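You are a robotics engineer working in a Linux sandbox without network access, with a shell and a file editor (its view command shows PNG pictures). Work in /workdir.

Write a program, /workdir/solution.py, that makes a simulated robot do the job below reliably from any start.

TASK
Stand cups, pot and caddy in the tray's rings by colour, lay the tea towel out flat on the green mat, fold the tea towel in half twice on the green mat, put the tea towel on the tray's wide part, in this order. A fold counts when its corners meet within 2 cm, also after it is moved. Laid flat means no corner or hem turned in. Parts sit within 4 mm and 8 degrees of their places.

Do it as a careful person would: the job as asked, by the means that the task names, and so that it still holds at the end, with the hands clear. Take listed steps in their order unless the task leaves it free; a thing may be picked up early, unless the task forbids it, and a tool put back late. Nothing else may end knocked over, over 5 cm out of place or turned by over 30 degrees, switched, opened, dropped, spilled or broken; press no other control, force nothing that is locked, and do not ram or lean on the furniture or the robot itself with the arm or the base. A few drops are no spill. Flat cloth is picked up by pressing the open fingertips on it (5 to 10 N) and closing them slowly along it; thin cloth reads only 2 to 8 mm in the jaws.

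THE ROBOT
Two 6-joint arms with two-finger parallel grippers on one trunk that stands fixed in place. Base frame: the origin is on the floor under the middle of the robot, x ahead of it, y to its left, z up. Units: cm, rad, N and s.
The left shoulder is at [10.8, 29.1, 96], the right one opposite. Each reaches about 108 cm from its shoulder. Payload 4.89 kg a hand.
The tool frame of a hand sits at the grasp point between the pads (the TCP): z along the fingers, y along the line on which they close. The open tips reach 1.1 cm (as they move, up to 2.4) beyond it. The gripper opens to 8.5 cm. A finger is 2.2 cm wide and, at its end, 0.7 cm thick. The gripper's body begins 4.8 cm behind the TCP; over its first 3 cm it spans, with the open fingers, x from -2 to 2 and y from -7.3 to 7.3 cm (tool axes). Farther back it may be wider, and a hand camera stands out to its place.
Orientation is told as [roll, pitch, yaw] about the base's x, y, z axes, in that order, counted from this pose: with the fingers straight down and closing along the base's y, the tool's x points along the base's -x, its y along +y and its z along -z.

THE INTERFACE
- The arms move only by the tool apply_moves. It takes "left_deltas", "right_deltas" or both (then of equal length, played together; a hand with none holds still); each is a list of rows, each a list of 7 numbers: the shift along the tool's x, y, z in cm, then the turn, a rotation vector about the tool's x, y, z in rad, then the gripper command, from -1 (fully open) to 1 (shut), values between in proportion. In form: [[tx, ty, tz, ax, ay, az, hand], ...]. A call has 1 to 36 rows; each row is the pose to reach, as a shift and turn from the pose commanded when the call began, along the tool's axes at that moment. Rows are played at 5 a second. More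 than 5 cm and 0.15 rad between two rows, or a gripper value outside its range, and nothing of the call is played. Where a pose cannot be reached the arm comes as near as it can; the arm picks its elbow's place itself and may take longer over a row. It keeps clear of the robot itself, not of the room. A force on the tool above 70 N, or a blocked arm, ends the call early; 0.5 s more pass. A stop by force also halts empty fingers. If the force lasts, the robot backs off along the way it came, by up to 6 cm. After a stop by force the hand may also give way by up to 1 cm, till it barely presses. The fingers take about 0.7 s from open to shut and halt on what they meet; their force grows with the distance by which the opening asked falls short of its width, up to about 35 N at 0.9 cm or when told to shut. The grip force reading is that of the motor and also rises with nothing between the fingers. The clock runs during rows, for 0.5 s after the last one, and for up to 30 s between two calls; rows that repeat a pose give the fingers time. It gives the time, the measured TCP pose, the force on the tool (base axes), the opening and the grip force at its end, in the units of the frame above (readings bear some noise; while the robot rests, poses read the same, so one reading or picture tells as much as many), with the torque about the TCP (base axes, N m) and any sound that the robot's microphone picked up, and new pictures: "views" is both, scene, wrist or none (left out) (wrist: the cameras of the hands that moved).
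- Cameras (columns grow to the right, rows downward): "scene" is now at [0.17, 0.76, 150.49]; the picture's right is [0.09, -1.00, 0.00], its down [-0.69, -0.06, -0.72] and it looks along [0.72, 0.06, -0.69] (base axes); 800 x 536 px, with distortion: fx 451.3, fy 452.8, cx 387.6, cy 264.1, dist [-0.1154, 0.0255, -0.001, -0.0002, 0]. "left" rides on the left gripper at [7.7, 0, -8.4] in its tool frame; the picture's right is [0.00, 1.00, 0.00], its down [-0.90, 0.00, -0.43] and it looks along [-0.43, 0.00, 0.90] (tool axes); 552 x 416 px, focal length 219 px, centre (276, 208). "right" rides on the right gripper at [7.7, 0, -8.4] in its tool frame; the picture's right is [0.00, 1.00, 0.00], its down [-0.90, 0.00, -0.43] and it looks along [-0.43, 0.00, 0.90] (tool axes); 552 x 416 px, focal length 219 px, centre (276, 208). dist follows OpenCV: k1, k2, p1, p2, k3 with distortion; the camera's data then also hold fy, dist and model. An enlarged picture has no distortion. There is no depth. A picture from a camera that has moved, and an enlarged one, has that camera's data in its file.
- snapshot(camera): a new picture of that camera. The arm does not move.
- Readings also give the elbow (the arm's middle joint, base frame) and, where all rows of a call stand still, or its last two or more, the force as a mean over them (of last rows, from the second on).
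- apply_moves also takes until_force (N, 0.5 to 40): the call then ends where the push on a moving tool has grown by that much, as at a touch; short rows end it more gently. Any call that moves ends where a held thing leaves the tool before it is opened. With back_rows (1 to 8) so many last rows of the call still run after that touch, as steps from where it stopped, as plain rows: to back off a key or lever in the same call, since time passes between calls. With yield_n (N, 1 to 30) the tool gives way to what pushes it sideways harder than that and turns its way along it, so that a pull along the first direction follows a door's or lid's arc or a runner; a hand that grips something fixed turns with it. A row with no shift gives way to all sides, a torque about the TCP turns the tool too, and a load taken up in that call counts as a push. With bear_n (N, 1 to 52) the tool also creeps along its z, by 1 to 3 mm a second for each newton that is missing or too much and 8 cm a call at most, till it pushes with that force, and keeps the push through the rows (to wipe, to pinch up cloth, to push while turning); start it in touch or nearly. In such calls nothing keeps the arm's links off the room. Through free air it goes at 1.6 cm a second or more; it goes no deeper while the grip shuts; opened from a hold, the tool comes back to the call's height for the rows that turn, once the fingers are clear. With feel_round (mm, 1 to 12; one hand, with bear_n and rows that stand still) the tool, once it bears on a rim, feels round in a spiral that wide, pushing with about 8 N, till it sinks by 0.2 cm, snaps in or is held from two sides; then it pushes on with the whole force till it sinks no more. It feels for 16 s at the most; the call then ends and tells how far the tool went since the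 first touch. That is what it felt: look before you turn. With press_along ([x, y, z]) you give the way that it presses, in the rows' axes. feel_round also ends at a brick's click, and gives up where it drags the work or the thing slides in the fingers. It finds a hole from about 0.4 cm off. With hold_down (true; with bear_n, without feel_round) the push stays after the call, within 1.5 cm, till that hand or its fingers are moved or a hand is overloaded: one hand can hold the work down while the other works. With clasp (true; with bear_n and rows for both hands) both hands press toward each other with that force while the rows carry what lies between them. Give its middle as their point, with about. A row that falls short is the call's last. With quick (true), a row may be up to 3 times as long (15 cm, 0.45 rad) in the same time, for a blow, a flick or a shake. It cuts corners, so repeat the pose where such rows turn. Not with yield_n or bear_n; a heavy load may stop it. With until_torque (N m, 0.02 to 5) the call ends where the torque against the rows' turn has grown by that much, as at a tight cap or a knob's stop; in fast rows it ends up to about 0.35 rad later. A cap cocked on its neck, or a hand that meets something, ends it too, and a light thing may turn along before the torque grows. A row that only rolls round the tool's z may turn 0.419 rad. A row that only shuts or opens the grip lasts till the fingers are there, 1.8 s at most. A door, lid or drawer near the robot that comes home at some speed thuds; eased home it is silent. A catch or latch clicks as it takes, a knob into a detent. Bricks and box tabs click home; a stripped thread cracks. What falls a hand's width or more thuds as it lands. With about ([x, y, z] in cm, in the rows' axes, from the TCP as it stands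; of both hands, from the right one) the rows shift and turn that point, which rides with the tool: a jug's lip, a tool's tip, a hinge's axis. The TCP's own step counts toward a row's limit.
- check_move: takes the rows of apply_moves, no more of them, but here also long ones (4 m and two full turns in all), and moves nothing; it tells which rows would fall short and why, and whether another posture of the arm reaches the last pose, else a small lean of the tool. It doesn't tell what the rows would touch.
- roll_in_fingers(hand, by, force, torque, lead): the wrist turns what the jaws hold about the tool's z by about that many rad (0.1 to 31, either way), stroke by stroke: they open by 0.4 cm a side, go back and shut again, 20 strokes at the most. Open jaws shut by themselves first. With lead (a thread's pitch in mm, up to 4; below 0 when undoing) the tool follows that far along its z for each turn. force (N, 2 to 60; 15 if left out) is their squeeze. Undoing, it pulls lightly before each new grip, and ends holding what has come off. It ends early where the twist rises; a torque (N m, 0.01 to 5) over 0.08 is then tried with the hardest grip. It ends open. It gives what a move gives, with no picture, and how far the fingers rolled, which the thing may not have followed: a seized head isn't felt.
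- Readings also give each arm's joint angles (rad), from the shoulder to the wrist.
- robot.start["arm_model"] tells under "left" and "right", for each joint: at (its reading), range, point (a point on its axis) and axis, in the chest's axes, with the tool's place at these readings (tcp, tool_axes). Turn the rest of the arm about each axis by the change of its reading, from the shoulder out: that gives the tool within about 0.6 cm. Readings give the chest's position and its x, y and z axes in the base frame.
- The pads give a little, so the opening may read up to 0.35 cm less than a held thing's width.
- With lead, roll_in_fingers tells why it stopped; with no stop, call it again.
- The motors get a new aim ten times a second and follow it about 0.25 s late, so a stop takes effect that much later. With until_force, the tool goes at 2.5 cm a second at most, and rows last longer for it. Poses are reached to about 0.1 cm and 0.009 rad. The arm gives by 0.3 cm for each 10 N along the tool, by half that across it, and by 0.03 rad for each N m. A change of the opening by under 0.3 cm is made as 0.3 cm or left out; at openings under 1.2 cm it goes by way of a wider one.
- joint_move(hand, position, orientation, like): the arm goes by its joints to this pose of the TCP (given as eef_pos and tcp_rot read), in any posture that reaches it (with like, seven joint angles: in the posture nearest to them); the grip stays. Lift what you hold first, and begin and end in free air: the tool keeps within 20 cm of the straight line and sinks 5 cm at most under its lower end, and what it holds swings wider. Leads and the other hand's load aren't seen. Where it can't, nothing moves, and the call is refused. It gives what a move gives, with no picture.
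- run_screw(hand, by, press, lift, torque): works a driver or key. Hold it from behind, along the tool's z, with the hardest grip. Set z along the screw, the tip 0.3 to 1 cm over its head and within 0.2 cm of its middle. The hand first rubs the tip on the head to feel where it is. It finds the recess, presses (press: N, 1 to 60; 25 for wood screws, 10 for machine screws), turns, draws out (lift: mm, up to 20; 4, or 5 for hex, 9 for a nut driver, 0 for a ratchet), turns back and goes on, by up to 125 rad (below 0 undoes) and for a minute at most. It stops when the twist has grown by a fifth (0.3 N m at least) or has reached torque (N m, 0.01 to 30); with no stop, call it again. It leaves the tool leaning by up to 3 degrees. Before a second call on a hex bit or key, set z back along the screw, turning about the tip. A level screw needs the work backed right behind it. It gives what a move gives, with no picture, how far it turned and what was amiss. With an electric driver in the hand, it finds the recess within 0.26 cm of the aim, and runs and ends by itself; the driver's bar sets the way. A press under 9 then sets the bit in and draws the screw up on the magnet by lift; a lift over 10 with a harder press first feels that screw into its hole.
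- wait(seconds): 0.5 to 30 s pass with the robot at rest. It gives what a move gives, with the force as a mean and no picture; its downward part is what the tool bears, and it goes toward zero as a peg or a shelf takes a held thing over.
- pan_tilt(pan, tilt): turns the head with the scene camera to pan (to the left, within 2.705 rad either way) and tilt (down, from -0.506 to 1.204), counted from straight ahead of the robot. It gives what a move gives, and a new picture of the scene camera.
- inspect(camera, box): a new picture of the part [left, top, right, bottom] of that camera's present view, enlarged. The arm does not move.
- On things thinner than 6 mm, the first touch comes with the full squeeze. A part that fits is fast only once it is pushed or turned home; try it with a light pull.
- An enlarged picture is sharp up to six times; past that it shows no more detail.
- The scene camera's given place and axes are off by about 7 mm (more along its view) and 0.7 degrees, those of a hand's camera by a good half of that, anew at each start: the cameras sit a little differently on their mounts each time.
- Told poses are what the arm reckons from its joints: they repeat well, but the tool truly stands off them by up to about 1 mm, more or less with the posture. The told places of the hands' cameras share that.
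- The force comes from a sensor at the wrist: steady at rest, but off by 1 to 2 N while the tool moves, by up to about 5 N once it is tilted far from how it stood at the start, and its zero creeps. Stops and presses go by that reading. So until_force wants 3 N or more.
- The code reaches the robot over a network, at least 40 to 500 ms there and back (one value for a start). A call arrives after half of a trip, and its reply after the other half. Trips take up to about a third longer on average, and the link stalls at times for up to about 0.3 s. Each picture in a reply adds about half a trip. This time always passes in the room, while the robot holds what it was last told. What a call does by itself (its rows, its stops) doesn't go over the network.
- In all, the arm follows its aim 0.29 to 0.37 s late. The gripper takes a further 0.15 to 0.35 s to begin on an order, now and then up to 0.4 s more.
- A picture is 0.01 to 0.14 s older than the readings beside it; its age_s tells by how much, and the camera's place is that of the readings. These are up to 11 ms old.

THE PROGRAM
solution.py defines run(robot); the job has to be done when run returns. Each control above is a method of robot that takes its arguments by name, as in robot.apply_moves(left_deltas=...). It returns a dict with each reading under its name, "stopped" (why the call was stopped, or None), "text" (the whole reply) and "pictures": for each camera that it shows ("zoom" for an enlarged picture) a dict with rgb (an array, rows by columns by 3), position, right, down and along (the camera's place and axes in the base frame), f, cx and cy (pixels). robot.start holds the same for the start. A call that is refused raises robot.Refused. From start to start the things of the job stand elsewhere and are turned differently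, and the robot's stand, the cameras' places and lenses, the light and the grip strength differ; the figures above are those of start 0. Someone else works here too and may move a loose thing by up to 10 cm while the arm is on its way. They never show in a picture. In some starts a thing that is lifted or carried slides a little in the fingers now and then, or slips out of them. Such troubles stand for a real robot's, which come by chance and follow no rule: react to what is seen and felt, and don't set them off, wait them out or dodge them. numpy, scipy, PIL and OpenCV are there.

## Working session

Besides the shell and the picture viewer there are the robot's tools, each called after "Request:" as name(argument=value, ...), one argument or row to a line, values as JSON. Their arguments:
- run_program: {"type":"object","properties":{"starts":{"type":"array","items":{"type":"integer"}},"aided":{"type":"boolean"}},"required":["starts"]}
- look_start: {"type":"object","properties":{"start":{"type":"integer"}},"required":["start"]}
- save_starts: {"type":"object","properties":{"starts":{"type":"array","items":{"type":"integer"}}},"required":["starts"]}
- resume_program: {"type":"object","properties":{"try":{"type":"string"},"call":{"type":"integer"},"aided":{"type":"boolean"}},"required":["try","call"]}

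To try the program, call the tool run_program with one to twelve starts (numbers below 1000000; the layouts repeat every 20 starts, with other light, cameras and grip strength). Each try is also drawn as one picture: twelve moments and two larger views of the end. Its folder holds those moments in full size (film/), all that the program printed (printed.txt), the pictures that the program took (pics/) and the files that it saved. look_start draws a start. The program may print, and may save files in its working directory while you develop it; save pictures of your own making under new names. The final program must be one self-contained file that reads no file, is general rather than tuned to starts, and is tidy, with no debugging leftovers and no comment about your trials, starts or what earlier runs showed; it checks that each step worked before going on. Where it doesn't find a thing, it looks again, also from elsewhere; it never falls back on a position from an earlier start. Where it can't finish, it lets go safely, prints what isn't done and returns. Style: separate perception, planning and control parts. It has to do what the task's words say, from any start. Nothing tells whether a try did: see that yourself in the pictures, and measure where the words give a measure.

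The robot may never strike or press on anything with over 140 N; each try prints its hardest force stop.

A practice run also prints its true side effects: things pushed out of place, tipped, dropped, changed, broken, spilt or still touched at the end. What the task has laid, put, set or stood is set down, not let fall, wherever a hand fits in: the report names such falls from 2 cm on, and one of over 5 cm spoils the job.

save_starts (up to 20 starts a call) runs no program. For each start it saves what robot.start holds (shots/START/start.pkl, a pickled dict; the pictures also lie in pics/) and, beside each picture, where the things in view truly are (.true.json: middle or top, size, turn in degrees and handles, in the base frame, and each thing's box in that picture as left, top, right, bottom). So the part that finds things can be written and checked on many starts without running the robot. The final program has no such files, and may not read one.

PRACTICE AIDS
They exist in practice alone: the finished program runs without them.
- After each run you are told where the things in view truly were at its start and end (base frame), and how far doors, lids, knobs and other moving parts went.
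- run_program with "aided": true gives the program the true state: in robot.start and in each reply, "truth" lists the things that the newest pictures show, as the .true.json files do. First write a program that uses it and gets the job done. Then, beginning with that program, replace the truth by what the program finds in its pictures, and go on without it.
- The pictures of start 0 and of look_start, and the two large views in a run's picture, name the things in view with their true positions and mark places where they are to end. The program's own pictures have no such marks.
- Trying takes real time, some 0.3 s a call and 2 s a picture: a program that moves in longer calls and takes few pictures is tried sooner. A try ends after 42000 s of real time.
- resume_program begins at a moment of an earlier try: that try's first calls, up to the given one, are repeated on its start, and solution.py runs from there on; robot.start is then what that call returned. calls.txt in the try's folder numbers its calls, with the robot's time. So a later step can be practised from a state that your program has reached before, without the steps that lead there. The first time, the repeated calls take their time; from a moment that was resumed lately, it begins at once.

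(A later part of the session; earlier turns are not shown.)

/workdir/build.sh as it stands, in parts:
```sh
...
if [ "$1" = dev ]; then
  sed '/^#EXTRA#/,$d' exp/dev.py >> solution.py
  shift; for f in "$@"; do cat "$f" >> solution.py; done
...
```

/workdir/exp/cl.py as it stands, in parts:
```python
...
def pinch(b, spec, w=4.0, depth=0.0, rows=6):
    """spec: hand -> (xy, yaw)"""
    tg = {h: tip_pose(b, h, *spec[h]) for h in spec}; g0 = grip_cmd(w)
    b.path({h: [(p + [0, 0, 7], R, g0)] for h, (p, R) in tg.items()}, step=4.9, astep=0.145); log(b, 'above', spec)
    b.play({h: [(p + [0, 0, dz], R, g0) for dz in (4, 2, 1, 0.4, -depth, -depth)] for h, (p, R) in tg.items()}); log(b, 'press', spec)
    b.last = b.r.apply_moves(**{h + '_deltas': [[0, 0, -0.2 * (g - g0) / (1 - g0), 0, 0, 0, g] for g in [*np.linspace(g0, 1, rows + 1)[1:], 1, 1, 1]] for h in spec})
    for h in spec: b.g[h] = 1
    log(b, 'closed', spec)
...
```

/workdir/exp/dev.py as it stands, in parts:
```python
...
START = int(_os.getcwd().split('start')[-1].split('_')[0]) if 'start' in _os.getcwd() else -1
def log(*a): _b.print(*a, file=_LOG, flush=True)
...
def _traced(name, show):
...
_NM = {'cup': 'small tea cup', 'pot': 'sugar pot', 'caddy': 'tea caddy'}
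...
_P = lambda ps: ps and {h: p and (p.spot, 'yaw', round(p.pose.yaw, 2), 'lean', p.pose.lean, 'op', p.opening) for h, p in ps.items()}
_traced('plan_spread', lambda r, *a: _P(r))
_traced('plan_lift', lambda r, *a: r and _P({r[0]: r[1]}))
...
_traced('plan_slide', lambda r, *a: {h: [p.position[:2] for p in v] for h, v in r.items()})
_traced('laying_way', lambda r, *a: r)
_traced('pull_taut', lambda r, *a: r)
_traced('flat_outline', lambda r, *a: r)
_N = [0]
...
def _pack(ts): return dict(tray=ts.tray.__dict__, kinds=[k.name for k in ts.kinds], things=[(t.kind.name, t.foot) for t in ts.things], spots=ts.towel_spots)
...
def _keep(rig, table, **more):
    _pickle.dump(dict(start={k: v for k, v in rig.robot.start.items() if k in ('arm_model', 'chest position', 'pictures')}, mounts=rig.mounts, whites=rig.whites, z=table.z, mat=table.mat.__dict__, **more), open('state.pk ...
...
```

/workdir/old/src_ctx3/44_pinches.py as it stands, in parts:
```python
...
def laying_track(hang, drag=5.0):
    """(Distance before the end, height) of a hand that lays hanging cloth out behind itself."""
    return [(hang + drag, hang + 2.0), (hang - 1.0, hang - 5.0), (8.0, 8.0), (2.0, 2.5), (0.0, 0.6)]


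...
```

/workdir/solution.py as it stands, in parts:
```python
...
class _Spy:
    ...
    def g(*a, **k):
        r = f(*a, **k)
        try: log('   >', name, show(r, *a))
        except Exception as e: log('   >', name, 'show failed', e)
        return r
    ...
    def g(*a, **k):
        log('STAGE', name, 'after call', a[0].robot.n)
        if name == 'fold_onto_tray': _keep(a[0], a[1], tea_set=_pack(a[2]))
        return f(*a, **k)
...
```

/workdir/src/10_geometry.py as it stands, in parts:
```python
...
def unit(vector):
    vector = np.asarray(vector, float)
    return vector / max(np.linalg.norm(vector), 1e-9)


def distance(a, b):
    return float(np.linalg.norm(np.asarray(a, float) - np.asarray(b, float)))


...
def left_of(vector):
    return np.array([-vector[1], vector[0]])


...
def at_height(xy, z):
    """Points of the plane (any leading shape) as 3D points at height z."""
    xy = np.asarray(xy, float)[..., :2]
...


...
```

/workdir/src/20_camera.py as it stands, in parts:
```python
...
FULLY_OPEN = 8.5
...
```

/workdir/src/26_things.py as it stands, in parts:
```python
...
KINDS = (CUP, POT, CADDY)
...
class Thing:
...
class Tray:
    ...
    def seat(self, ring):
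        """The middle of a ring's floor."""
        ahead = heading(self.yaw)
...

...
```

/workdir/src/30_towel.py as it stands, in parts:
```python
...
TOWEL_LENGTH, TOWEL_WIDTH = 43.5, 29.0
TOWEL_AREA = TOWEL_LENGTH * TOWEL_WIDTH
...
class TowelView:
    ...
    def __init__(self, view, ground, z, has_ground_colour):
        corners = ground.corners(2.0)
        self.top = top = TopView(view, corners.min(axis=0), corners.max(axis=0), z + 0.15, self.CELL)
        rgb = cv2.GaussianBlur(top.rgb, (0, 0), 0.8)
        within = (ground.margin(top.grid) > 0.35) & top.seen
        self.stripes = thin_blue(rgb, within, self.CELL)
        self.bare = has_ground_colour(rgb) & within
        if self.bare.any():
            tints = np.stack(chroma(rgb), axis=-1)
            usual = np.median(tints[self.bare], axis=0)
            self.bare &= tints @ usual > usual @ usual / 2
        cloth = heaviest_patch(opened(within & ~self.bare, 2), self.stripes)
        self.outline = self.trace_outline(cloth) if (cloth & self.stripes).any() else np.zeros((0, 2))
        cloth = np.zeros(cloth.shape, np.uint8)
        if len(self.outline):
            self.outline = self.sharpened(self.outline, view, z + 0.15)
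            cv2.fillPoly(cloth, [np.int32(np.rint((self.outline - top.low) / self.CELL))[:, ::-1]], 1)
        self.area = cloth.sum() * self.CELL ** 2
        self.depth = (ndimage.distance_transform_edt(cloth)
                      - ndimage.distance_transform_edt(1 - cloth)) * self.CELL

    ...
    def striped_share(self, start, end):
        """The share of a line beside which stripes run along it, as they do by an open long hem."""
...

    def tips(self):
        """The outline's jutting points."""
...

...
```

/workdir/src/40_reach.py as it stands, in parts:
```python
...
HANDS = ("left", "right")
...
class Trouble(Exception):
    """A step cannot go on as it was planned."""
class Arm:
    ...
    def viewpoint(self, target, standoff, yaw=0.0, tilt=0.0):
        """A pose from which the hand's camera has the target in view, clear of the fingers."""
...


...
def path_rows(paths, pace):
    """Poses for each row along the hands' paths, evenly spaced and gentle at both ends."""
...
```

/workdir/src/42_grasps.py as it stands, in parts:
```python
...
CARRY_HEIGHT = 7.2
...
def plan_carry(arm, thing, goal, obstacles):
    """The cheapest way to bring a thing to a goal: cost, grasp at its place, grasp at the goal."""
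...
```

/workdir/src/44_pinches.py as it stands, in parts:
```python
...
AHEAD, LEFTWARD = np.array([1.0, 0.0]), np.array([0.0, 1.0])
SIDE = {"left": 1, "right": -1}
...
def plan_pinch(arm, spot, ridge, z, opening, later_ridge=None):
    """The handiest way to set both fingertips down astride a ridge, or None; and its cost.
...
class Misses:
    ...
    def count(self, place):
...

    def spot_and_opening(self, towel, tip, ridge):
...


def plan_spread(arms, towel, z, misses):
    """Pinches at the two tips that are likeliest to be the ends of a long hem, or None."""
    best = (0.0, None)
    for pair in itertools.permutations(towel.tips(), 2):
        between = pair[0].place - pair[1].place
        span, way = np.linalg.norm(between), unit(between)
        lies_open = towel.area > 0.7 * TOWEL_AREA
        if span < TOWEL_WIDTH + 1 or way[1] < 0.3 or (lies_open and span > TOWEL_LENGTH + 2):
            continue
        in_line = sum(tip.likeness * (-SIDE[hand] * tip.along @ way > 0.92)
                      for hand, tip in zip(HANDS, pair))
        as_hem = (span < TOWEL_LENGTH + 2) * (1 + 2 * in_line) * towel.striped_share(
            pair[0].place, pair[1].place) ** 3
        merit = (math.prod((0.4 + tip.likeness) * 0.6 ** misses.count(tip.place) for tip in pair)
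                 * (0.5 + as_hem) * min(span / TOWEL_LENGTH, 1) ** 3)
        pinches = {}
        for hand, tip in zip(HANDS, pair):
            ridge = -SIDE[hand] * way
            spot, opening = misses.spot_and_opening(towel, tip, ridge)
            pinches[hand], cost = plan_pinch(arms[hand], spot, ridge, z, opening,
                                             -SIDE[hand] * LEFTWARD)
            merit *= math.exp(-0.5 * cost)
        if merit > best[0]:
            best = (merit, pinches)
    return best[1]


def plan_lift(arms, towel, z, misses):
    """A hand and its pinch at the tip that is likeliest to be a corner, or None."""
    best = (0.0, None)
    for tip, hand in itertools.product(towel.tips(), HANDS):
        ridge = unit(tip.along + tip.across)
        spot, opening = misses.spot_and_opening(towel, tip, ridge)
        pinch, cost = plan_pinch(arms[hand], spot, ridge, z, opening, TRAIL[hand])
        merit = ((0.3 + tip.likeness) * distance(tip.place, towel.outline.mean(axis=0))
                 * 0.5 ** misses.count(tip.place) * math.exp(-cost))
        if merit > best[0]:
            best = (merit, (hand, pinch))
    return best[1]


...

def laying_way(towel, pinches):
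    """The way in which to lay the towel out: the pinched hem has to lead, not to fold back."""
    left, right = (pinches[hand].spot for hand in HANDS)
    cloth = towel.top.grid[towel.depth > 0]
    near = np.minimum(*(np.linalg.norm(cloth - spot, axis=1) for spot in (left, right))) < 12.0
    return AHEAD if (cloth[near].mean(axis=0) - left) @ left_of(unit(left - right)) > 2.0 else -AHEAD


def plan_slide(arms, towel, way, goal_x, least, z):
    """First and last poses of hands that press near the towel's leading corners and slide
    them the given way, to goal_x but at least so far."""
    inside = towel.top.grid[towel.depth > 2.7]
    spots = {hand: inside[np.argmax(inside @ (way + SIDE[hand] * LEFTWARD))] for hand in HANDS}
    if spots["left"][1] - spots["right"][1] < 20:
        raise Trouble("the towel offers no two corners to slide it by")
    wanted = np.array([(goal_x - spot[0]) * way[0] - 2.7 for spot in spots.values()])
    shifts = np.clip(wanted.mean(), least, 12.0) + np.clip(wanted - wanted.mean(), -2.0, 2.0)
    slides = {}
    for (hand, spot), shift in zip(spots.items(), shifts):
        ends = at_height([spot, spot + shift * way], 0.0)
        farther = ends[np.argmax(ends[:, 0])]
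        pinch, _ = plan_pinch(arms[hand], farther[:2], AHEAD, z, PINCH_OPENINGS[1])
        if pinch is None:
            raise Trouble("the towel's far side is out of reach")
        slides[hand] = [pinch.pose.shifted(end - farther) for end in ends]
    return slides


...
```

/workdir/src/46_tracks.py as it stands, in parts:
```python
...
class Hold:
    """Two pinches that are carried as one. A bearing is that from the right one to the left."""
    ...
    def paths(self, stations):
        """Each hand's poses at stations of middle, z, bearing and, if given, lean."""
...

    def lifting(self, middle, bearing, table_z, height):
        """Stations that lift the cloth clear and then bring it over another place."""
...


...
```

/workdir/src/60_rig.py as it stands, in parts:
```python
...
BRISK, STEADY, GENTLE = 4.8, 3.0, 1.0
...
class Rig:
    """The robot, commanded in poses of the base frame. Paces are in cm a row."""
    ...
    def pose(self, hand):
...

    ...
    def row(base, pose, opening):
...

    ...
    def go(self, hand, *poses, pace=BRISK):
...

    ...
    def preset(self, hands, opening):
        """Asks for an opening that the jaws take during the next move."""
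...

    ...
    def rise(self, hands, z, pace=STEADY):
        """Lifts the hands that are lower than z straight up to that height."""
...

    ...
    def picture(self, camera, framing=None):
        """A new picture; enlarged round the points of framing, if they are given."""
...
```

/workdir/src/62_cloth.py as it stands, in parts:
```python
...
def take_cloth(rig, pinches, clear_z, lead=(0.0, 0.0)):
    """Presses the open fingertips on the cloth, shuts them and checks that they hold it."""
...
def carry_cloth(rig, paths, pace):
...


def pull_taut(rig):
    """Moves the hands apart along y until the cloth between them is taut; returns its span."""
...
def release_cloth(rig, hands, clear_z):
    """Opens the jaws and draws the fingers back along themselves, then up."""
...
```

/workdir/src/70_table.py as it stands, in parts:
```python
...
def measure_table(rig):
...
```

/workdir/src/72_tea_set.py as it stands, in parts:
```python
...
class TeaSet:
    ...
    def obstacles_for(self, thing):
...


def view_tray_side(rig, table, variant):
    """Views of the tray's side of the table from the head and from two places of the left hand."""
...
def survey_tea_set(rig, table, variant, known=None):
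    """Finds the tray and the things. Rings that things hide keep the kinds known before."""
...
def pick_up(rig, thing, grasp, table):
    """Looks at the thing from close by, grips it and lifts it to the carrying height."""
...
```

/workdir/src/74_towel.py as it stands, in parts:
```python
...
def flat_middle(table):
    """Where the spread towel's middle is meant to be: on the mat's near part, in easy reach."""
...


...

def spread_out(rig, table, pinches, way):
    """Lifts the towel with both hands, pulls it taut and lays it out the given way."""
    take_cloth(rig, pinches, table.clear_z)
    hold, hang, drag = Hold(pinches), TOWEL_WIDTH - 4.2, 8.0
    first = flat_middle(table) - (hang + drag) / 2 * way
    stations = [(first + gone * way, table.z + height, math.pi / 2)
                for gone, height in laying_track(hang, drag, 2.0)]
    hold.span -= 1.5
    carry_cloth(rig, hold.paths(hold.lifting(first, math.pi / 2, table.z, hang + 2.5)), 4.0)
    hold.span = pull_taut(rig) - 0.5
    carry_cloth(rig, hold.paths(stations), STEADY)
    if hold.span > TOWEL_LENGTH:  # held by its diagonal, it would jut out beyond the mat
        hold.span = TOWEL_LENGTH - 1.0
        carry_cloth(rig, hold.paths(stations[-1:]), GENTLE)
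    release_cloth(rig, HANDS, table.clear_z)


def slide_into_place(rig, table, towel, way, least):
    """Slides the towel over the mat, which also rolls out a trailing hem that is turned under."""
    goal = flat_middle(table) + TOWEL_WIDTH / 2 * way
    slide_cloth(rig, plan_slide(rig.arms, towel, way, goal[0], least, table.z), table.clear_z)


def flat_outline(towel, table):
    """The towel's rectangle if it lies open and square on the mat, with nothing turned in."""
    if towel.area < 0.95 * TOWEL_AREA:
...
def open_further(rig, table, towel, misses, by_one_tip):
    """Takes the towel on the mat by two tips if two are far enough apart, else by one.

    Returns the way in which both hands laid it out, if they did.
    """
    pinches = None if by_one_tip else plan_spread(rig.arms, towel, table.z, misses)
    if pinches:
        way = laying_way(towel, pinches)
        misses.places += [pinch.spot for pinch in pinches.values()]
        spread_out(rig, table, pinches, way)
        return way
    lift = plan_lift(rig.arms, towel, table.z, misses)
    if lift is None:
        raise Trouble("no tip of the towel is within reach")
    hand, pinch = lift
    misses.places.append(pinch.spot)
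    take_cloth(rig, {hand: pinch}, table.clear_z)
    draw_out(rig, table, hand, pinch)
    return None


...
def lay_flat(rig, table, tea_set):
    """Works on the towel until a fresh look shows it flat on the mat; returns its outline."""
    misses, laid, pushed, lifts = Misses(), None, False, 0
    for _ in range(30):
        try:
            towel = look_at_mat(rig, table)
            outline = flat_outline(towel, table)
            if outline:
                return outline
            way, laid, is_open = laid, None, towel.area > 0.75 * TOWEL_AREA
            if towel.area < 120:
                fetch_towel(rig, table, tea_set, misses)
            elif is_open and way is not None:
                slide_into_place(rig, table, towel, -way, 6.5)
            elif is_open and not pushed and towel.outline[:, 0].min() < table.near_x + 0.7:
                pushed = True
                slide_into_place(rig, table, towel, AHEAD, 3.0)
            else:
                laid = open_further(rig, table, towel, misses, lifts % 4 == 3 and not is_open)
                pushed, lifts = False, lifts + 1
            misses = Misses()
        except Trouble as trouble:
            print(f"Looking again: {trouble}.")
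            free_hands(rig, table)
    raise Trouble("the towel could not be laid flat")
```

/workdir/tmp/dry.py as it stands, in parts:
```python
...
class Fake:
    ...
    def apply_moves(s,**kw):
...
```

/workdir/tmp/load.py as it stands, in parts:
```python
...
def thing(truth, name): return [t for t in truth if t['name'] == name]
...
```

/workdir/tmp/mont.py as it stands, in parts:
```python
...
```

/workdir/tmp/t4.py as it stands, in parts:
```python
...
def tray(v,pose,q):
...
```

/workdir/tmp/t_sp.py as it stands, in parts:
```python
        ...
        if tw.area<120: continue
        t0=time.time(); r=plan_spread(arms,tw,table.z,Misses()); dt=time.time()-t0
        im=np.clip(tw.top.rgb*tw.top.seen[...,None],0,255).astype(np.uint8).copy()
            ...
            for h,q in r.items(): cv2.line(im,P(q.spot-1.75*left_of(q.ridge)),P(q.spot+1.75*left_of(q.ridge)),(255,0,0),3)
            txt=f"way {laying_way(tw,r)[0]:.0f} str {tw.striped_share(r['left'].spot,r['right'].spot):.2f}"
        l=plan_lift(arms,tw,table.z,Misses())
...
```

View /workdir/tmp/m.png

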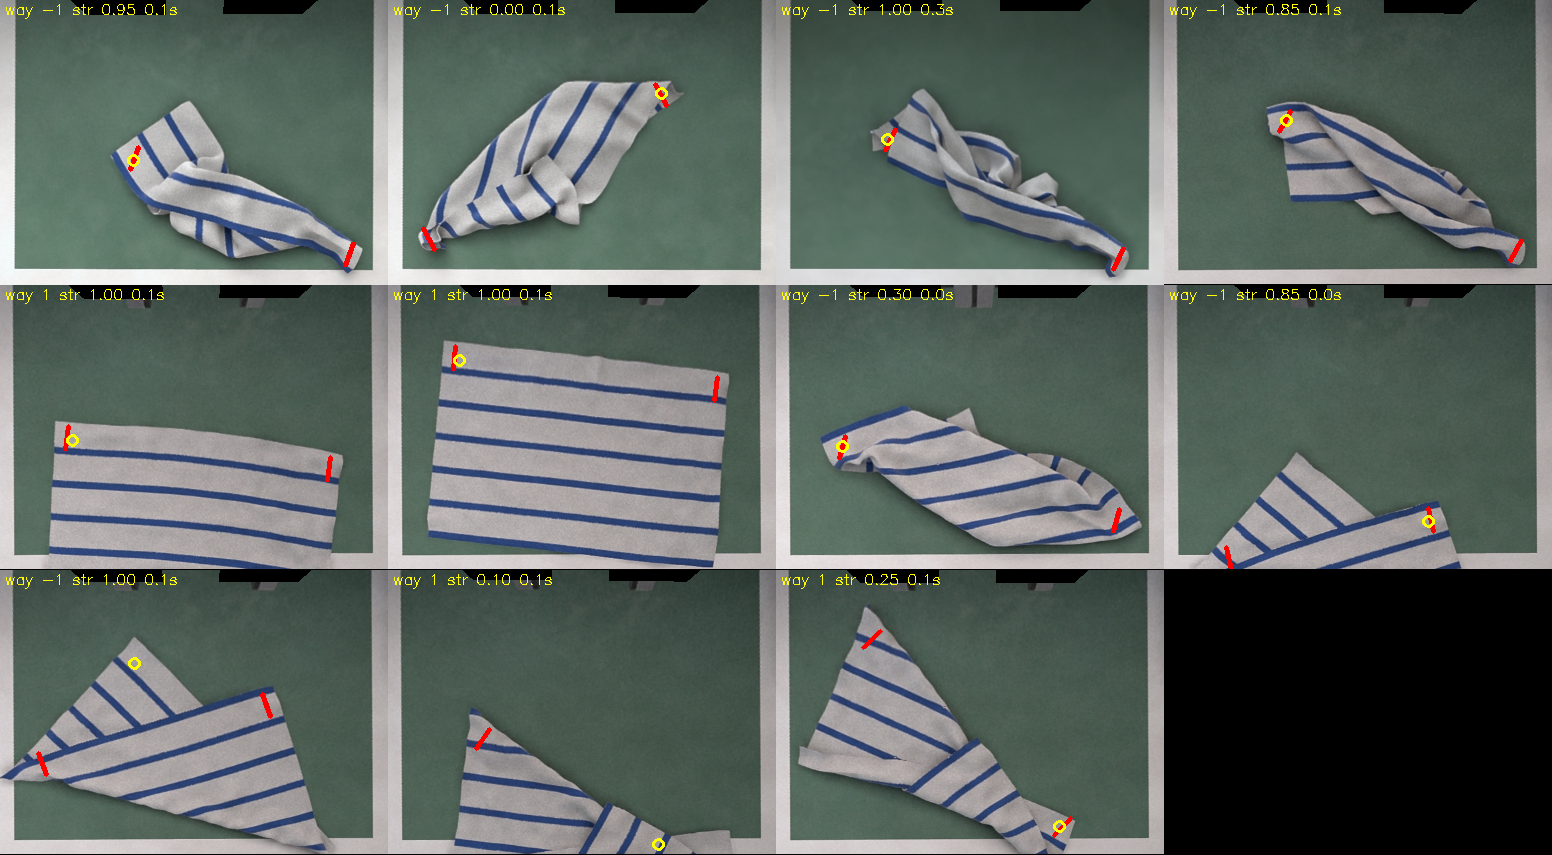

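```bash
cd /workdir; cat > tmp/sub.py <<'EOF'
def sub(p, *pairs):
    s=open(p).read()
    for a,b in pairs:
        assert s.count(a)==1, (p,a,s.count(a))
        s=s.replace(a,b)
    open(p,'w').write(s)
def cut(p, first, nxt, new=''):
    s=open(p).read(); i=s.index(first); j=s.index(nxt,i) if nxt else len(s)
    open(p,'w').write(s[:i]+new+s[j:])
EOF
python3 - <<'EOF'
exec(open('tmp/sub.py').read())
cut('src/44_pinches.py','def laying_way','def plan_slide')
cut('src/44_pinches.py','def plan_spread','def plan_lift','''def plan_spread(arms, towel, z, misses):
    """Pinches at the two tips that are likeliest to be the ends of a long hem, or None; and the
    way in which to lay the towel out, which is such that the hem leads and doesn't fold back."""
    best = (0.0, None, None)
    for pair in itertools.permutations(towel.tips(), 2):
        span, line = distance(pair[0].place, pair[1].place), unit(pair[0].place - pair[1].place)
        may_be_hem = span < TOWEL_LENGTH + 2
        if span < TOWEL_WIDTH + 1 or line[1] < 0.3 or (towel.is_open and not may_be_hem):
            continue
        corners = [tip for hand, tip in zip(HANDS, pair) if -SIDE[hand] * tip.along @ line > 0.92]
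        as_hem = (may_be_hem * (1 + 2 * sum(tip.likeness for tip in corners))
                  * towel.striped_share(pair[0].place, pair[1].place) ** 2)
        merit = (math.prod((0.4 + tip.likeness) * 0.6 ** misses.count(tip.place) for tip in pair)
                 * (0.5 + as_hem) * min(span / TOWEL_LENGTH, 1) ** 3)
        pinches = {}
        for hand, tip in zip(HANDS, pair):
            ridge = -SIDE[hand] * line
            spot, opening = misses.spot_and_opening(towel, tip, ridge)
            pinches[hand], cost = plan_pinch(arms[hand], spot, ridge, z, opening,
                                             -SIDE[hand] * LEFTWARD)
            merit *= math.exp(-0.5 * cost)
        if merit > best[0]:
            body_is_near = sum(tip.likeness * tip.across @ left_of(line) for tip in corners) > 0.5
            best = (merit, pinches, AHEAD if body_is_near else -AHEAD)
    return best[1:]


''')
sub('src/30_towel.py',("        self.depth = (","        self.is_open = self.area > 0.75 * TOWEL_AREA\n        self.depth = ("))
cut('src/74_towel.py','def spread_out','def slide_into_place','''def spread_out(rig, table, pinches, way):
    """Lifts the towel with both hands, pulls it taut and lays it out; returns the way it went.

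    If it turns out to be held by its diagonal, it is laid toward the robot, with its tips drawn
    in so that they stay on the mat.
    """
    take_cloth(rig, pinches, table.clear_z)
    hold, hang, drag, middle = Hold(pinches), TOWEL_WIDTH - 4.2, 8.0, flat_middle(table)
    hold.span -= 1.5
    carry_cloth(rig, hold.paths(hold.lifting(middle, math.pi / 2, table.z, hang + 2.5)), 4.0)
    hold.span = pull_taut(rig) - 0.5
    by_diagonal = hold.span > TOWEL_LENGTH
    way = -AHEAD if by_diagonal else way
    stations = [(middle + (gone - (hang + drag) / 2) * way, table.z + height, math.pi / 2)
                for gone, height in [(0.0, hang + 2.5), *laying_track(hang, drag, 2.0)]]
    carry_cloth(rig, hold.paths(stations[:1]), STEADY)
    carry_cloth(rig, hold.paths(stations[1:]), STEADY)
    if by_diagonal:
        hold.span = TOWEL_LENGTH - 1.0
        carry_cloth(rig, hold.paths(stations[-1:]), GENTLE)
    release_cloth(rig, HANDS, table.clear_z)
    return way


''')
sub('src/74_towel.py',('''    pinches = None if by_one_tip else plan_spread(rig.arms, towel, table.z, misses)
    if pinches:
        way = laying_way(towel, pinches)
        misses.places += [pinch.spot for pinch in pinches.values()]
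        spread_out(rig, table, pinches, way)
        return way
''','''    pinches, way = plan_spread(rig.arms, towel, table.z, misses)
    if pinches and not by_one_tip:
        misses.places += [pinch.spot for pinch in pinches.values()]
        return spread_out(rig, table, pinches, way)
'''),("way, laid, is_open = laid, None, towel.area > 0.75 * TOWEL_AREA","way, laid = laid, None"),("elif is_open and way","elif towel.is_open and way"),("elif is_open and not pushed","elif towel.is_open and not pushed"),("and not is_open)","and not towel.is_open)"))
sub('exp/dev.py',("_traced('plan_spread', lambda r, *a: _P(r))","_traced('plan_spread', lambda r, *a: (_P(r[0]), r[1]))"),("\n_traced('laying_way', lambda r, *a: r)",""))
sub('tmp/t_sp.py',("r=plan_spread(","r,w=plan_spread("),("laying_way(tw,r)[0]","w[0]"))
EOF
cat > exp/y2.py <<'EOF'
# full chain, fail fast; DROPS starts: drop things on their way and photograph the outcome
CAP[0] = 5400; DROPS = (22, 24)
_fh = free_hands; _tr = [0]
def free_hands(rig, table):
    _tr[0] += 1
    if _tr[0] > 4: raise RuntimeError('dev: fifth trouble')
    _fh(rig, table)
_lm = look_at_mat
def look_at_mat(rig, table):
    if _N[0] > 14: raise RuntimeError('dev: too many looks')
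    return _lm(rig, table)
_lf = lay_flat; _nlf = [0]
def lay_flat(*a):
    _nlf[0] += 1
    if _nlf[0] > 1: raise Trouble('dev: one attempt only')
    return _lf(*a)
def drop_tests(robot):
    rig = Rig(robot); table = measure_table(rig); ts = survey_tea_set(rig, table, 0); rng = np.random.default_rng(START); arm = rig.arms['left']
    _keep(rig, table, tea_set=_pack(ts)); out = []; CAP[0] = 3000
    def truths(): return [x for x in TRUTH['all'] if x['name'] in _NM.values()]
    for n in range(16):
        K = {v: k for k, v in _NM.items()}; KK = {k.name: k for k in KINDS}
        if n == 0: now = truths()
        things = [Thing(KK[K[x['name']]], np.r_[x['centre'][:2], x['foot_top_z'][0]]) for x in now]
        up = [t for t, x in zip(things, now) if x['tilt'] < 4 and (n < 4 or True)]
        if not up: break
        ts.things = things; thing = up[n % len(up)]
        ring = int(rng.choice([i for i in range(4) if ts.kinds[i] is thing.kind])); goal = ts.tray.seat(ring)
        if distance(goal[:2], thing.foot[:2]) < 12: goal = np.r_[table.near_x + rng.uniform(8, 30), table.left_y + 3, table.z]
        try:
            cost, a, b = plan_carry(arm, thing, goal, ts.obstacles_for(thing))
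            if cost == math.inf: cost, a, b = plan_carry(arm, thing, thing.foot, ts.obstacles_for(thing))
            if cost == math.inf: continue
            pick_up(rig, thing, a, table)
            rows = path_rows({'left': [rig.pose('left'), b.pose(at_height(goal, table.z + CARRY_HEIGHT))]}, STEADY)['left']
            k = max(0, int(rng.uniform(0.45, 1.0) * len(rows)) - 2); base = rig.pose('left'); w = rig.asked['left']
            rig.reply = robot.apply_moves(left_deltas=[rig.row(base, p, w if i < k else w + 1.8) for i, p in enumerate(rows[:k + 4])]); rig.preset(['left'], FULLY_OPEN)
        except Trouble as e: log('trouble', e); rig.preset(['left'], FULLY_OPEN)
        where = rig.tip('left'); rig.rise(['left'], table.z + 22); pics = []
        _pic = rig.picture
        def rec(cam, fr=None):
            p = _pic(cam, fr); pics.append((cam, p)); return p
        rig.picture = rec; view_tray_side(rig, table, n); now = truths()
        log('DROP', n, thing.kind.name, 'from', thing.foot, 'hand', where, [(K[x['name']], x['centre'], x['tilt']) for x in now])
        near = min(now, key=lambda x: distance(x['centre'][:2], where[:2]) + 50 * (K[x['name']] != thing.kind.name))
        if near['tilt'] > 3 or near['foot_top_z'][0] > table.z + 0.9:
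            for yaw in (-1.3, 0.0, 1.3):
                try: rig.go('left', arm.viewpoint(np.array(near['centre']), 24.0, yaw, 0.2)); rig.picture('left')
                except Trouble as e: log('trouble', e)
        del rig.picture
        out.append(dict(n=n, kind=thing.kind.name, where=where, near=near, truth=now, pics=pics)); _pickle.dump(out, open('drops.pkl', 'wb'))
if START in DROPS: run = drop_tests
EOF
python3 tmp/dry.py 0 1 15 2>&1 | sed 's/ low[-0-9.]*//g; s/ gap[0-9][0-9]//g' | cut -c1-300; python3 tmp/t_sp.py 020_start12 && ./build.sh dev exp/y2.py
```

```text
0 | [ 89.  -15.2] | fetch: t25 lean0.40 | spread[-1. -0.]: t30 lean0.44 | spread[1. 0.]: t29 lean0.45 | slide: t14 lean0.31 | f1: t23 lean0.28 gap8 | f2: t25 lean0.60 gap6 | tow: t30 lean0.12 | end: t8 lean0.12
1 | [ 79.  -15.2] | fetch: t25 lean0.16 gap8 | spread[-1. -0.]: t30 lean0.16 gap8 | spread[1. 0.]: t29 lean0.00 | slide: t14 lean0.00 | f1: t23 lean0.04 gap9 | f2: t25 lean0.60 gap6 | tow: t29 lean0.00 | end: t6 lean0.00
15 | [ 84.  -25.2] | fetch: t26 lean0.72 gap7 | spread[-1. -0.]: t32 lean0.70 gap7 | spread[1. 0.]: t29 lean0.35 | slide: t14 lean0.27 | f1: t23 lean0.44 gap9 | f2: t25 lean0.60 gap6 | tow: t29 lean0.24 | end: t7 lean0.08
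2249 solution.py
```

Request:
run_program(
  starts=[1,0,12,17,22,24],
  aided=true,
)

```text
start 1: the program crashed; ended at 571 s after 235 calls; force stops 0; side effects: none; picture: runs/021_start1/film.png
truly, at the start (base frame, cm): tea tray middle [89.1, 35.4, 73.0], turned -1.0 degrees; small tea cup middle [64.2, 16.4, 74.6], turned -98.0 degrees; small tea cup middle [93.2, 15.1, 74.6], turned 136.0 degrees; sugar pot middle [53.0, 20.7, 74.8], turned 40.0 degrees; tea caddy middle [80.2, 15.9, 74.8], turned 12.0 degrees; tea towel middle [62.6, 38.7, 73.8], its own corners [[67.2, 50.2, 72.1], [59.4, 44.7, 72.1], [65.4, 24.5, 72.1], [63.4, 33.5, 75.0]], 22% lying open; green mat top [79.0, -15.2, 72.0], turned -90.0 degrees; tray's wide part top [92.9, 35.3, 72.6], turned -1.0 degrees
truly, at the end (base frame, cm): tea tray middle [89.1, 35.3, 73.0], turned -1.0 degrees; small tea cup middle [78.7, 25.1, 75.2], turned -98.0 degrees; small tea cup middle [78.9, 32.1, 75.2], turned 136.0 degrees; sugar pot middle [79.1, 38.9, 75.4], turned 40.0 degrees; tea caddy middle [79.2, 45.6, 75.4], turned 11.0 degrees; tea towel middle [72.5, -15.3, 72.2], its own corners [[58.2, -37.0, 72.1], [84.0, -36.9, 72.1], [84.2, 6.7, 72.1], [57.8, 6.0, 72.1]], 93% lying open; green mat top [79.0, -15.2, 72.0], turned -90.0 degrees; tray's wide part top [92.9, 35.3, 72.6], turned -1.0 degrees; shirt basket middle [86.7, -61.7, 74.7], turned -90.0 degrees; yellow t-shirt middle [87.2, -62.8, 75.8], its own corners (two of the hem, then the upper outer ends) [[85.0, -65.8, 72.5], [86.0, -60.0, 72.5], [84.0, -53.4, 72.5], [91.6, -67.8, 72.5]], the middle of its top edge [87.7, -59.3, 78.4], 17% lying open; folded yellow t-shirt middle [63.8, -61.4, 75.1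], turned 1.0 degrees; folded yellow t-shirt middle [63.5, -61.6, 73.0], turned -1.0 degrees
Looking again: the caddy is no longer where it was.
Traceback (most recent call last):
  File "solution.py", line 2246, in run
    try: _run(_Spy(robot))
         ~~~~^^^^^^^^^^^^^
  File "solution.py", line 2076, in run
    fold_onto_tray(rig, table, tea_set)
    ~~~~~~~~~~~~~~^^^^^^^^^^^^^^^^^^^^^
  File "solution.py", line 2178, in g
    return f(*a, **k)
  File "solution.py", line 2039, in fold_onto_tray
    flat = lay_flat(rig, table, tea_set)
  File "solution.py", line 2207, in lay_flat
    return _lf(*a)
  File "solution.py", line 1924, in lay_flat
    towel = look_at_mat(rig, table)
  File "solution.py", line 2201, in look_at_mat
    if _N[0] > 14: raise RuntimeError('dev: too many looks')
                   ^^^^^^^^^^^^^^^^^^^^^^^^^^^^^^^^^^^^^^^^^
RuntimeError: dev: too many looks

start 0: the program crashed; ended at 616 s after 204 calls; force stops 0; side effects: tea towel is still touched; picture: runs/021_start0/film.png
truly, at the start (base frame, cm): tea tray middle [95.0, 37.6, 73.0], turned -90.0 degrees; small tea cup middle [75.8, 15.7, 74.6], turned 102.0 degrees; small tea cup middle [94.4, 15.8, 74.6], turned -115.0 degrees; sugar pot middle [66.0, 18.6, 74.8], turned -113.0 degrees; tea caddy middle [85.2, 15.7, 74.8], turned 167.0 degrees; tea towel middle [72.8, 36.7, 73.8], its own corners [[71.5, 49.4, 72.2], [67.0, 41.7, 72.1], [78.2, 22.4, 72.1], [68.9, 30.4, 74.0]], 19% lying open; green mat top [89.0, -15.2, 72.0], turned -90.0 degrees; tray's wide part top [95.0, 33.8, 72.6], turned -90.0 degrees
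truly, at the end (base frame, cm): tea tray middle [94.9, 37.5, 73.0], turned -91.0 degrees; small tea cup middle [91.5, 47.7, 75.2], turned 103.0 degrees; small tea cup middle [84.7, 47.7, 75.2], turned -103.0 degrees; sugar pot middle [98.4, 47.5, 75.4], turned -114.0 degrees; tea caddy middle [105.2, 47.4, 75.4], turned 168.0 degrees; tea towel middle [73.6, -16.3, 72.6], its own corners [[85.4, -39.7, 72.1], [65.1, -32.2, 73.6], [64.4, 7.1, 74.3], [87.8, 3.8, 72.1]], 78% lying open; green mat top [89.0, -15.2, 72.0], turned -90.0 degrees; tray's wide part top [94.8, 33.8, 72.6], turned -91.0 degrees; folded yellow t-shirt middle [73.8, -61.4, 75.1], turned 1.0 degrees; folded yellow t-shirt middle [73.5, -61.6, 73.0], turned -1.0 degrees; shirt basket middle [96.7, -61.7, 74.7], turned -90.0 degrees; yellow t-shirt middle [97.2, -62.8, 75.8], its own corners (two of the hem, then the upper outer ends) [[95.0, -65.8, 72.5], [96.0, -60.0, 72.5], [94.0, -53.4, 72.5], [101.6, -67.8, 72.5]], the middle of its top edge [97.7, -59.3, 78.4], 17% lying open
Looking again: the fingers did not catch the towel.
Looking again: the fingers did not catch the towel.
Traceback (most recent call last):
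  File "solution.py", line 2246, in run
    try: _run(_Spy(robot))
         ~~~~^^^^^^^^^^^^^
  File "solution.py", line 2076, in run
    fold_onto_tray(rig, table, tea_set)
    ~~~~~~~~~~~~~~^^^^^^^^^^^^^^^^^^^^^
  File "solution.py", line 2178, in g
    return f(*a, **k)
  File "solution.py", line 2039, in fold_onto_tray
    flat = lay_flat(rig, table, tea_set)
  File "solution.py", line 2207, in lay_flat
    return _lf(*a)
  File "solution.py", line 1937, in lay_flat
    laid = open_further(rig, table, towel, misses, lifts % 4 == 3 and not towel.is_open)
  File "solution.py", line 2178, in g
    return f(*a, **k)
  File "solution.py", line 1895, in open_further
    return spread_out(rig, table, pinches, way)
  File "solution.py", line 2178, in g
    return f(*a, **k)
  File "solution.py", line 1867, in spread_out
    release_cloth(rig, HANDS, table.clear_z)
    ~~~~~~~~~~~~~^^^^^^^^^^^^^^^^^^^^^^^^^^^
  File "solution.py", line 1538, in release_cloth
    rig.grip(hands, 2.8)
    ~~~~~~~~^^^^^^^^^^^^
  File "solution.py", line 1427, in grip
    self.play({hand: [self.pose(hand)] for hand in hands})
    ~~~~~~~~~^^^^^^^^^^^^^^^^^^^^^^^^^^^^^^^^^^^^^^^^^^^^^
  File "solution.py", line 1391, in play
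    self.reply = self.call("apply_moves", **deltas, **options)
                 ~~~~~~~~~^^^^^^^^^^^^^^^^^^^^^^^^^^^^^^^^^^^^
  File "solution.py", line 1360, in call
    return getattr(self.robot, control)(**arguments)
           ~~~~~~~~~~~~~~~~~~~~~~~~~~~~^^^^^^^^^^^^^
  File "solution.py", line 2101, in call
    if _time.time() - _T0 > CAP[0]: raise RuntimeError('dev time cap')
                                    ^^^^^^^^^^^^^^^^^^^^^^^^^^^^^^^^^^
RuntimeError: dev time cap

start 12: the program crashed; ended at 587 s after 225 calls; force stops 0; side effects: none; picture: runs/021_start12/film.png
truly, at the start (base frame, cm): tea tray middle [92.1, 35.1, 73.0], turned -174.0 degrees; small tea cup middle [71.8, 16.8, 74.6], turned -85.0 degrees; small tea cup middle [93.1, 14.6, 74.6], turned 79.0 degrees; sugar pot middle [61.6, 15.9, 74.8], turned -38.0 degrees; tea caddy middle [79.7, 14.8, 74.8], turned -91.0 degrees; tea towel middle [64.2, 35.3, 74.0], its own corners [[63.6, 48.1, 72.2], [58.5, 40.0, 72.1], [68.4, 21.0, 72.1], [63.8, 31.2, 76.1]], 19% lying open; green mat top [84.0, -15.2, 72.0], turned -90.0 degrees; tray's wide part top [88.4, 34.7, 72.6], turned -174.0 degrees; teapot lid middle [92.9, 75.3, 86.9], turned 110.0 degrees; microfibre cloth middle [65.1, 82.9, 74.3], its own corners [[47.4, 98.7, 74.3], [49.5, 66.4, 74.3], [81.8, 67.8, 74.4], [79.7, 100.0, 74.3]], 100% lying open; teapot middle [93.0, 75.0, 79.9], turned 110.0 degrees
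truly, at the end (base frame, cm): tea tray middle [92.1, 35.1, 73.0], turned -174.0 degrees; small tea cup middle [101.7, 39.5, 75.2], turned -85.0 degrees; sugar pot middle [102.4, 32.8, 75.4], turned -39.0 degrees; tea caddy middle [103.1, 26.1, 75.4], turned -91.0 degrees; tea towel middle [77.6, -15.2, 72.2], its own corners [[63.4, -37.0, 72.1], [89.5, -36.3, 72.6], [89.5, 6.8, 72.1], [62.9, 6.1, 72.3]], 92% lying open; green mat top [84.0, -15.2, 72.0], turned -90.0 degrees; tray's wide part top [88.4, 34.7, 72.6], turned -174.0 degrees; shirt basket middle [91.7, -61.7, 74.7], turned -90.0 degrees; yellow t-shirt middle [92.2, -62.8, 75.8], its own corners (two of the hem, then the upper outer ends) [[90.0, -65.8, 72.5], [91.0, -60.0, 72.5], [89.0, -53.4, 72.5], [96.6, -67.8, 72.5]], the middle of its top edge [92.7, -59.3, 78.4], 17% lying open; folded yellow t-shirt middle [68.8, -61.4, 75.1], turned 1.0 degrees; folded yellow t-shirt middle [68.5, -61.6, 73.0], turned -1.0 degrees
Traceback (most recent call last):
  File "solution.py", line 2246, in run
    try: _run(_Spy(robot))
         ~~~~^^^^^^^^^^^^^
  File "solution.py", line 2076, in run
    fold_onto_tray(rig, table, tea_set)
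    ~~~~~~~~~~~~~~^^^^^^^^^^^^^^^^^^^^^
  File "solution.py", line 2178, in g
    return f(*a, **k)
  File "solution.py", line 2039, in fold_onto_tray
    flat = lay_flat(rig, table, tea_set)
  File "solution.py", line 2207, in lay_flat
    return _lf(*a)
  File "solution.py", line 1924, in lay_flat
    towel = look_at_mat(rig, table)
  File "solution.py", line 2201, in look_at_mat
    if _N[0] > 14: raise RuntimeError('dev: too many looks')
                   ^^^^^^^^^^^^^^^^^^^^^^^^^^^^^^^^^^^^^^^^^
RuntimeError: dev: too many looks

start 17: the program ran to its end; ended at 406 s after 160 calls; force stops 0; side effects: none; picture: runs/021_start17/film.png
truly, at the start (base frame, cm): tea tray middle [95.8, 24.4, 73.0], turned -92.0 degrees; small tea cup middle [70.5, 5.3, 74.6], turned -90.0 degrees; small tea cup middle [90.5, 3.4, 74.6], turned -65.0 degrees; sugar pot middle [62.7, 5.6, 74.8], turned -92.0 degrees; tea caddy middle [81.2, 3.5, 74.8], turned 44.0 degrees; tea towel middle [63.9, 26.6, 74.1], its own corners [[61.7, 40.2, 72.1], [57.3, 31.6, 72.1], [70.2, 13.3, 72.2], [72.6, 16.9, 72.1]], 24% lying open; green mat top [84.0, -25.2, 72.0], turned -90.0 degrees; tray's wide part top [95.7, 20.7, 72.6], turned -92.0 degrees; teapot lid middle [92.9, 65.3, 86.9], turned 110.0 degrees; teapot middle [93.0, 65.0, 79.9], turned 110.0 degrees; microfibre cloth middle [65.1, 72.9, 74.3], its own corners [[47.4, 88.7, 74.3], [49.5, 56.4, 74.3], [81.8, 57.8, 74.4], [79.7, 90.0, 74.3]], 100% lying open
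truly, at the end (base frame, cm): tea tray middle [95.8, 24.4, 73.0], turned -92.0 degrees; small tea cup middle [92.7, 34.6, 75.2], turned -90.0 degrees; small tea cup middle [85.8, 34.8, 75.2], turned -65.0 degrees; sugar pot middle [99.5, 34.5, 75.4], turned -92.0 degrees; tea caddy middle [106.4, 34.2, 75.4], turned 35.0 degrees; tea towel middle [94.2, 20.1, 73.6], its own corners [[85.8, 12.0, 72.7], [88.1, 12.7, 73.6], [87.7, 11.8, 73.8], [88.6, 10.1, 74.5]], 21% lying open; green mat top [84.0, -25.2, 72.0], turned -90.0 degrees; tray's wide part top [95.7, 20.7, 72.6], turned -92.0 degrees; microfibre cloth middle [65.1, 72.9, 74.3], its own corners [[47.4, 88.7, 74.3], [49.5, 56.4, 74.3], [81.8, 57.8, 74.4], [79.7, 90.0, 74.3]], 100% lying open; folded yellow t-shirt middle [68.8, -71.4, 75.1], turned 1.0 degrees; folded yellow t-shirt middle [68.5, -71.6, 73.0], turned -1.0 degrees
Done.

start 22: the program ran to its end; ended at 212 s after 104 calls; force stops 0; side effects: tea cup broken; picture: runs/021_start22/film.png
truly, at the start (base frame, cm): tea tray middle [94.6, 36.7, 73.0], turned -1.0 degrees; small tea cup middle [65.4, 13.2, 74.6], turned 105.0 degrees; small tea cup middle [90.3, 16.1, 74.6], turned -85.0 degrees; sugar pot middle [59.0, 22.5, 74.8], turned 96.0 degrees; tea caddy middle [74.7, 17.9, 74.8], turned -87.0 degrees; tea towel middle [71.5, 35.4, 74.0], its own corners [[70.4, 47.9, 72.1], [65.5, 40.0, 72.1], [78.4, 23.5, 72.1], [79.6, 26.5, 72.1]], 21% lying open; green mat top [84.0, -15.2, 72.0], turned -90.0 degrees; tray's wide part top [98.3, 36.6, 72.6], turned -1.0 degrees; microfibre cloth middle [65.1, 82.9, 74.3], its own corners [[47.4, 98.7, 74.3], [49.5, 66.4, 74.3], [81.8, 67.8, 74.4], [79.7,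 100.0, 74.3]], 100% lying open
truly, at the end (base frame, cm): tea tray middle [94.6, 36.7, 73.0], turned -1.0 degrees; small tea cup middle [460.8, -473.7, -5998.0], turned 106.0 degrees; small tea cup middle [87.1, 14.7, 74.6], turned -32.0 degrees; sugar pot middle [74.8, 29.3, 74.7], turned 124.0 degrees; tea caddy middle [85.0, 41.9, 75.6], turned -61.0 degrees; tea towel middle [71.4, 35.7, 73.7], its own corners [[70.4, 47.9, 72.1], [65.5, 40.4, 72.1], [76.4, 22.8, 72.1], [78.7, 24.8, 72.2]], 22% lying open; green mat top [84.0, -15.2, 72.0], turned -90.0 degrees; tray's wide part top [98.3, 36.6, 72.6], turned -1.0 degrees; teapot middle [93.0, 75.0, 79.9], turned 110.0 degrees; folded yellow t-shirt middle [68.8, -61.4, 75.1], turned 1.0 degrees; folded yellow t-shirt middle [68.5, -61.6, 73.0], turned -1.0 degrees

start 24: the program ran to its end; ended at 377 s after 202 calls; force stops 0; side effects: none; picture: runs/021_start24/film.png
truly, at the start (base frame, cm): tea tray middle [97.4, 35.9, 73.0], turned 99.0 degrees; small tea cup middle [72.5, 15.6, 74.6], turned -98.0 degrees; small tea cup middle [93.8, 13.4, 74.6], turned -34.0 degrees; sugar pot middle [64.0, 17.7, 74.8], turned -11.0 degrees; tea caddy middle [82.2, 13.4, 74.8], turned -108.0 degrees; tea towel middle [71.1, 36.2, 73.9], its own corners [[69.7, 48.0, 72.1], [64.6, 40.0, 72.1], [78.0, 22.4, 72.1], [80.3, 28.3, 72.1]], 22% lying open; green mat top [89.0, -15.2, 72.0], turned -90.0 degrees; tray's wide part top [96.8, 39.6, 72.6], turned 99.0 degrees
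truly, at the end (base frame, cm): tea tray middle [97.4, 35.9, 73.0], turned 99.0 degrees; small tea cup middle [89.4, 24.1, 75.6], turned -122.0 degrees; small tea cup middle [103.2, 14.0, 74.6], turned 4.0 degrees; sugar pot middle [64.0, 17.7, 74.8], turned -11.0 degrees; tea caddy middle [85.9, 16.7, 74.5], turned -178.0 degrees; tea towel middle [71.1, 36.2, 73.9], its own corners [[69.7, 48.0, 72.1], [64.6, 40.0, 72.1], [78.0, 22.4, 72.1], [80.3, 28.3, 72.1]], 22% lying open; green mat top [89.0, -15.2, 72.0], turned -90.0 degrees; tray's wide part top [96.8, 39.6, 72.6], turned 99.0 degrees; folded yellow t-shirt middle [73.8, -61.4, 75.1], turned 1.0 degrees; folded yellow t-shirt middle [73.5, -61.6, 73.0], turned -1.0 degrees
```

```bash
cd /workdir; for d in runs/021_*; do echo -n "$d $(head -1 $d/log.txt) $(grep -o 'real *[0-9]*' $d/log.txt | tail -1) "; ls -ld --time-style=full-iso $d/film | awk '{print $7}' | cut -c1-8; done; cat > tmp/st.sh <<'EOF'
#!/bin/bash
# st.sh RUN: towel-stage summary
sed -n '/STAGE fold_onto_tray/,$p' /workdir/runs/$1/log.txt | grep -E 'STAGE|> (look|pull|plan_sp|plan_li|plan_cr)|PRINT|n1[1-9] .* w0\.[0-9]* g.*(w0|$)' | sed -e 's/np.float64(\([^)]*\))/\1/g; s/array(\(\[[^]]*\]\))/\1/g; s/\([0-9]\.[0-9]\)[0-9]\+/\1/g; s/, /,/g; s/  */ /g; s/look_at_mat //; s/,.lean.,\[[-0. ,]*\]//g' | grep -v 'STAGE open_f\|STAGE spread_out\| real ' | cut -c1-${2:-170}
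EOF
chmod +x tmp/st.sh; tmp/st.sh 021_start17; python3 tmp/mont.py 4 400 $(ls runs/021_start17/top*.png)
```

```text
runs/021_start0 WALL 08:04:53 real 5442 09:36:47
runs/021_start1 WALL 08:04:52 real 4366 09:19:17
runs/021_start12 WALL 08:04:52 real 4701 09:24:32
runs/021_start17 WALL 08:04:53 real 3113 08:57:17
runs/021_start22 WALL 08:04:51 real 1133 08:24:16
runs/021_start24 WALL 08:04:53 real 1689 08:33:37
STAGE fold_onto_tray after call 82
 > top1 area 0 SPREAD [ 9.7 4.3 25.7 22.4 28.2 21.2]
STAGE fetch_towel after call 84
 > top2 area 560 [ 73.3 -29.2] 42.5 x 14.3 dir 56 misfit 8.3 SPREAD [17.7 12.7 39.1 28.4 45.5 21.4]
 > plan_spread ({'left': ([ 72.5 ,-14.0],'yaw',-1.7,'op',3.5),'right': ([ 64.8,-49.6],'yaw',1.3,'op',3.5)},[-1.,-0.])
 > pull_taut 39.9
 > top3 area 1152 [ 72.3 -24.7] 43.4 x 26.1 dir 90 misfit 1.4 SPREAD [25.7 27.3 42.4 42.9 51. 49.5]
STAGE slide_into_place after call 114
 > top4 area 1283 [ 77.0 -24.8] 43.4 x 29.3 dir 90 misfit 0.7 SPREAD [29.1 29.5 42.8 43.1 52.8 51.2]
STAGE fold_first after call 120
 > plan_crease {'left': ([ 64.1,-25.2],'yaw',0.0,'op',3.5),'right': ([ 89.8,-25.1],'yaw',0.0,'op',3.5)}
 > top5 area 650 [ 75.5 -21.7] 29.7 x 21.7 dir 179 misfit 0.4 SPREAD [28.5 29.8 0.9 1.6 29.3 29. ]
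STAGE fold_second after call 130
 > plan_crease {'left': ([ 76.1,-12.9],'yaw',-1.5,'op',6.0),'right': ([ 75.8,-30.6 ],'yaw',1.5,'op',6.0)}
 > top6 area 347 [ 69.6 -21.9] 21.9 x 15.8 dir 88 misfit 1.7 SPREAD [1.5 2.2 2.7 1.1 0.5 1.9]
STAGE tow_onto_tray after call 140
 > look_at_wide_part top7 area 284 [93.3 19.4] 17.8 x 16.1 dir 13 misfit 2.4 SPREAD [2.4 1.9 3.4 1. 1.9 2.6]
STAGE seat_tea_set after call 152
PRINT Done.
STAGE withdraw after call 158
```

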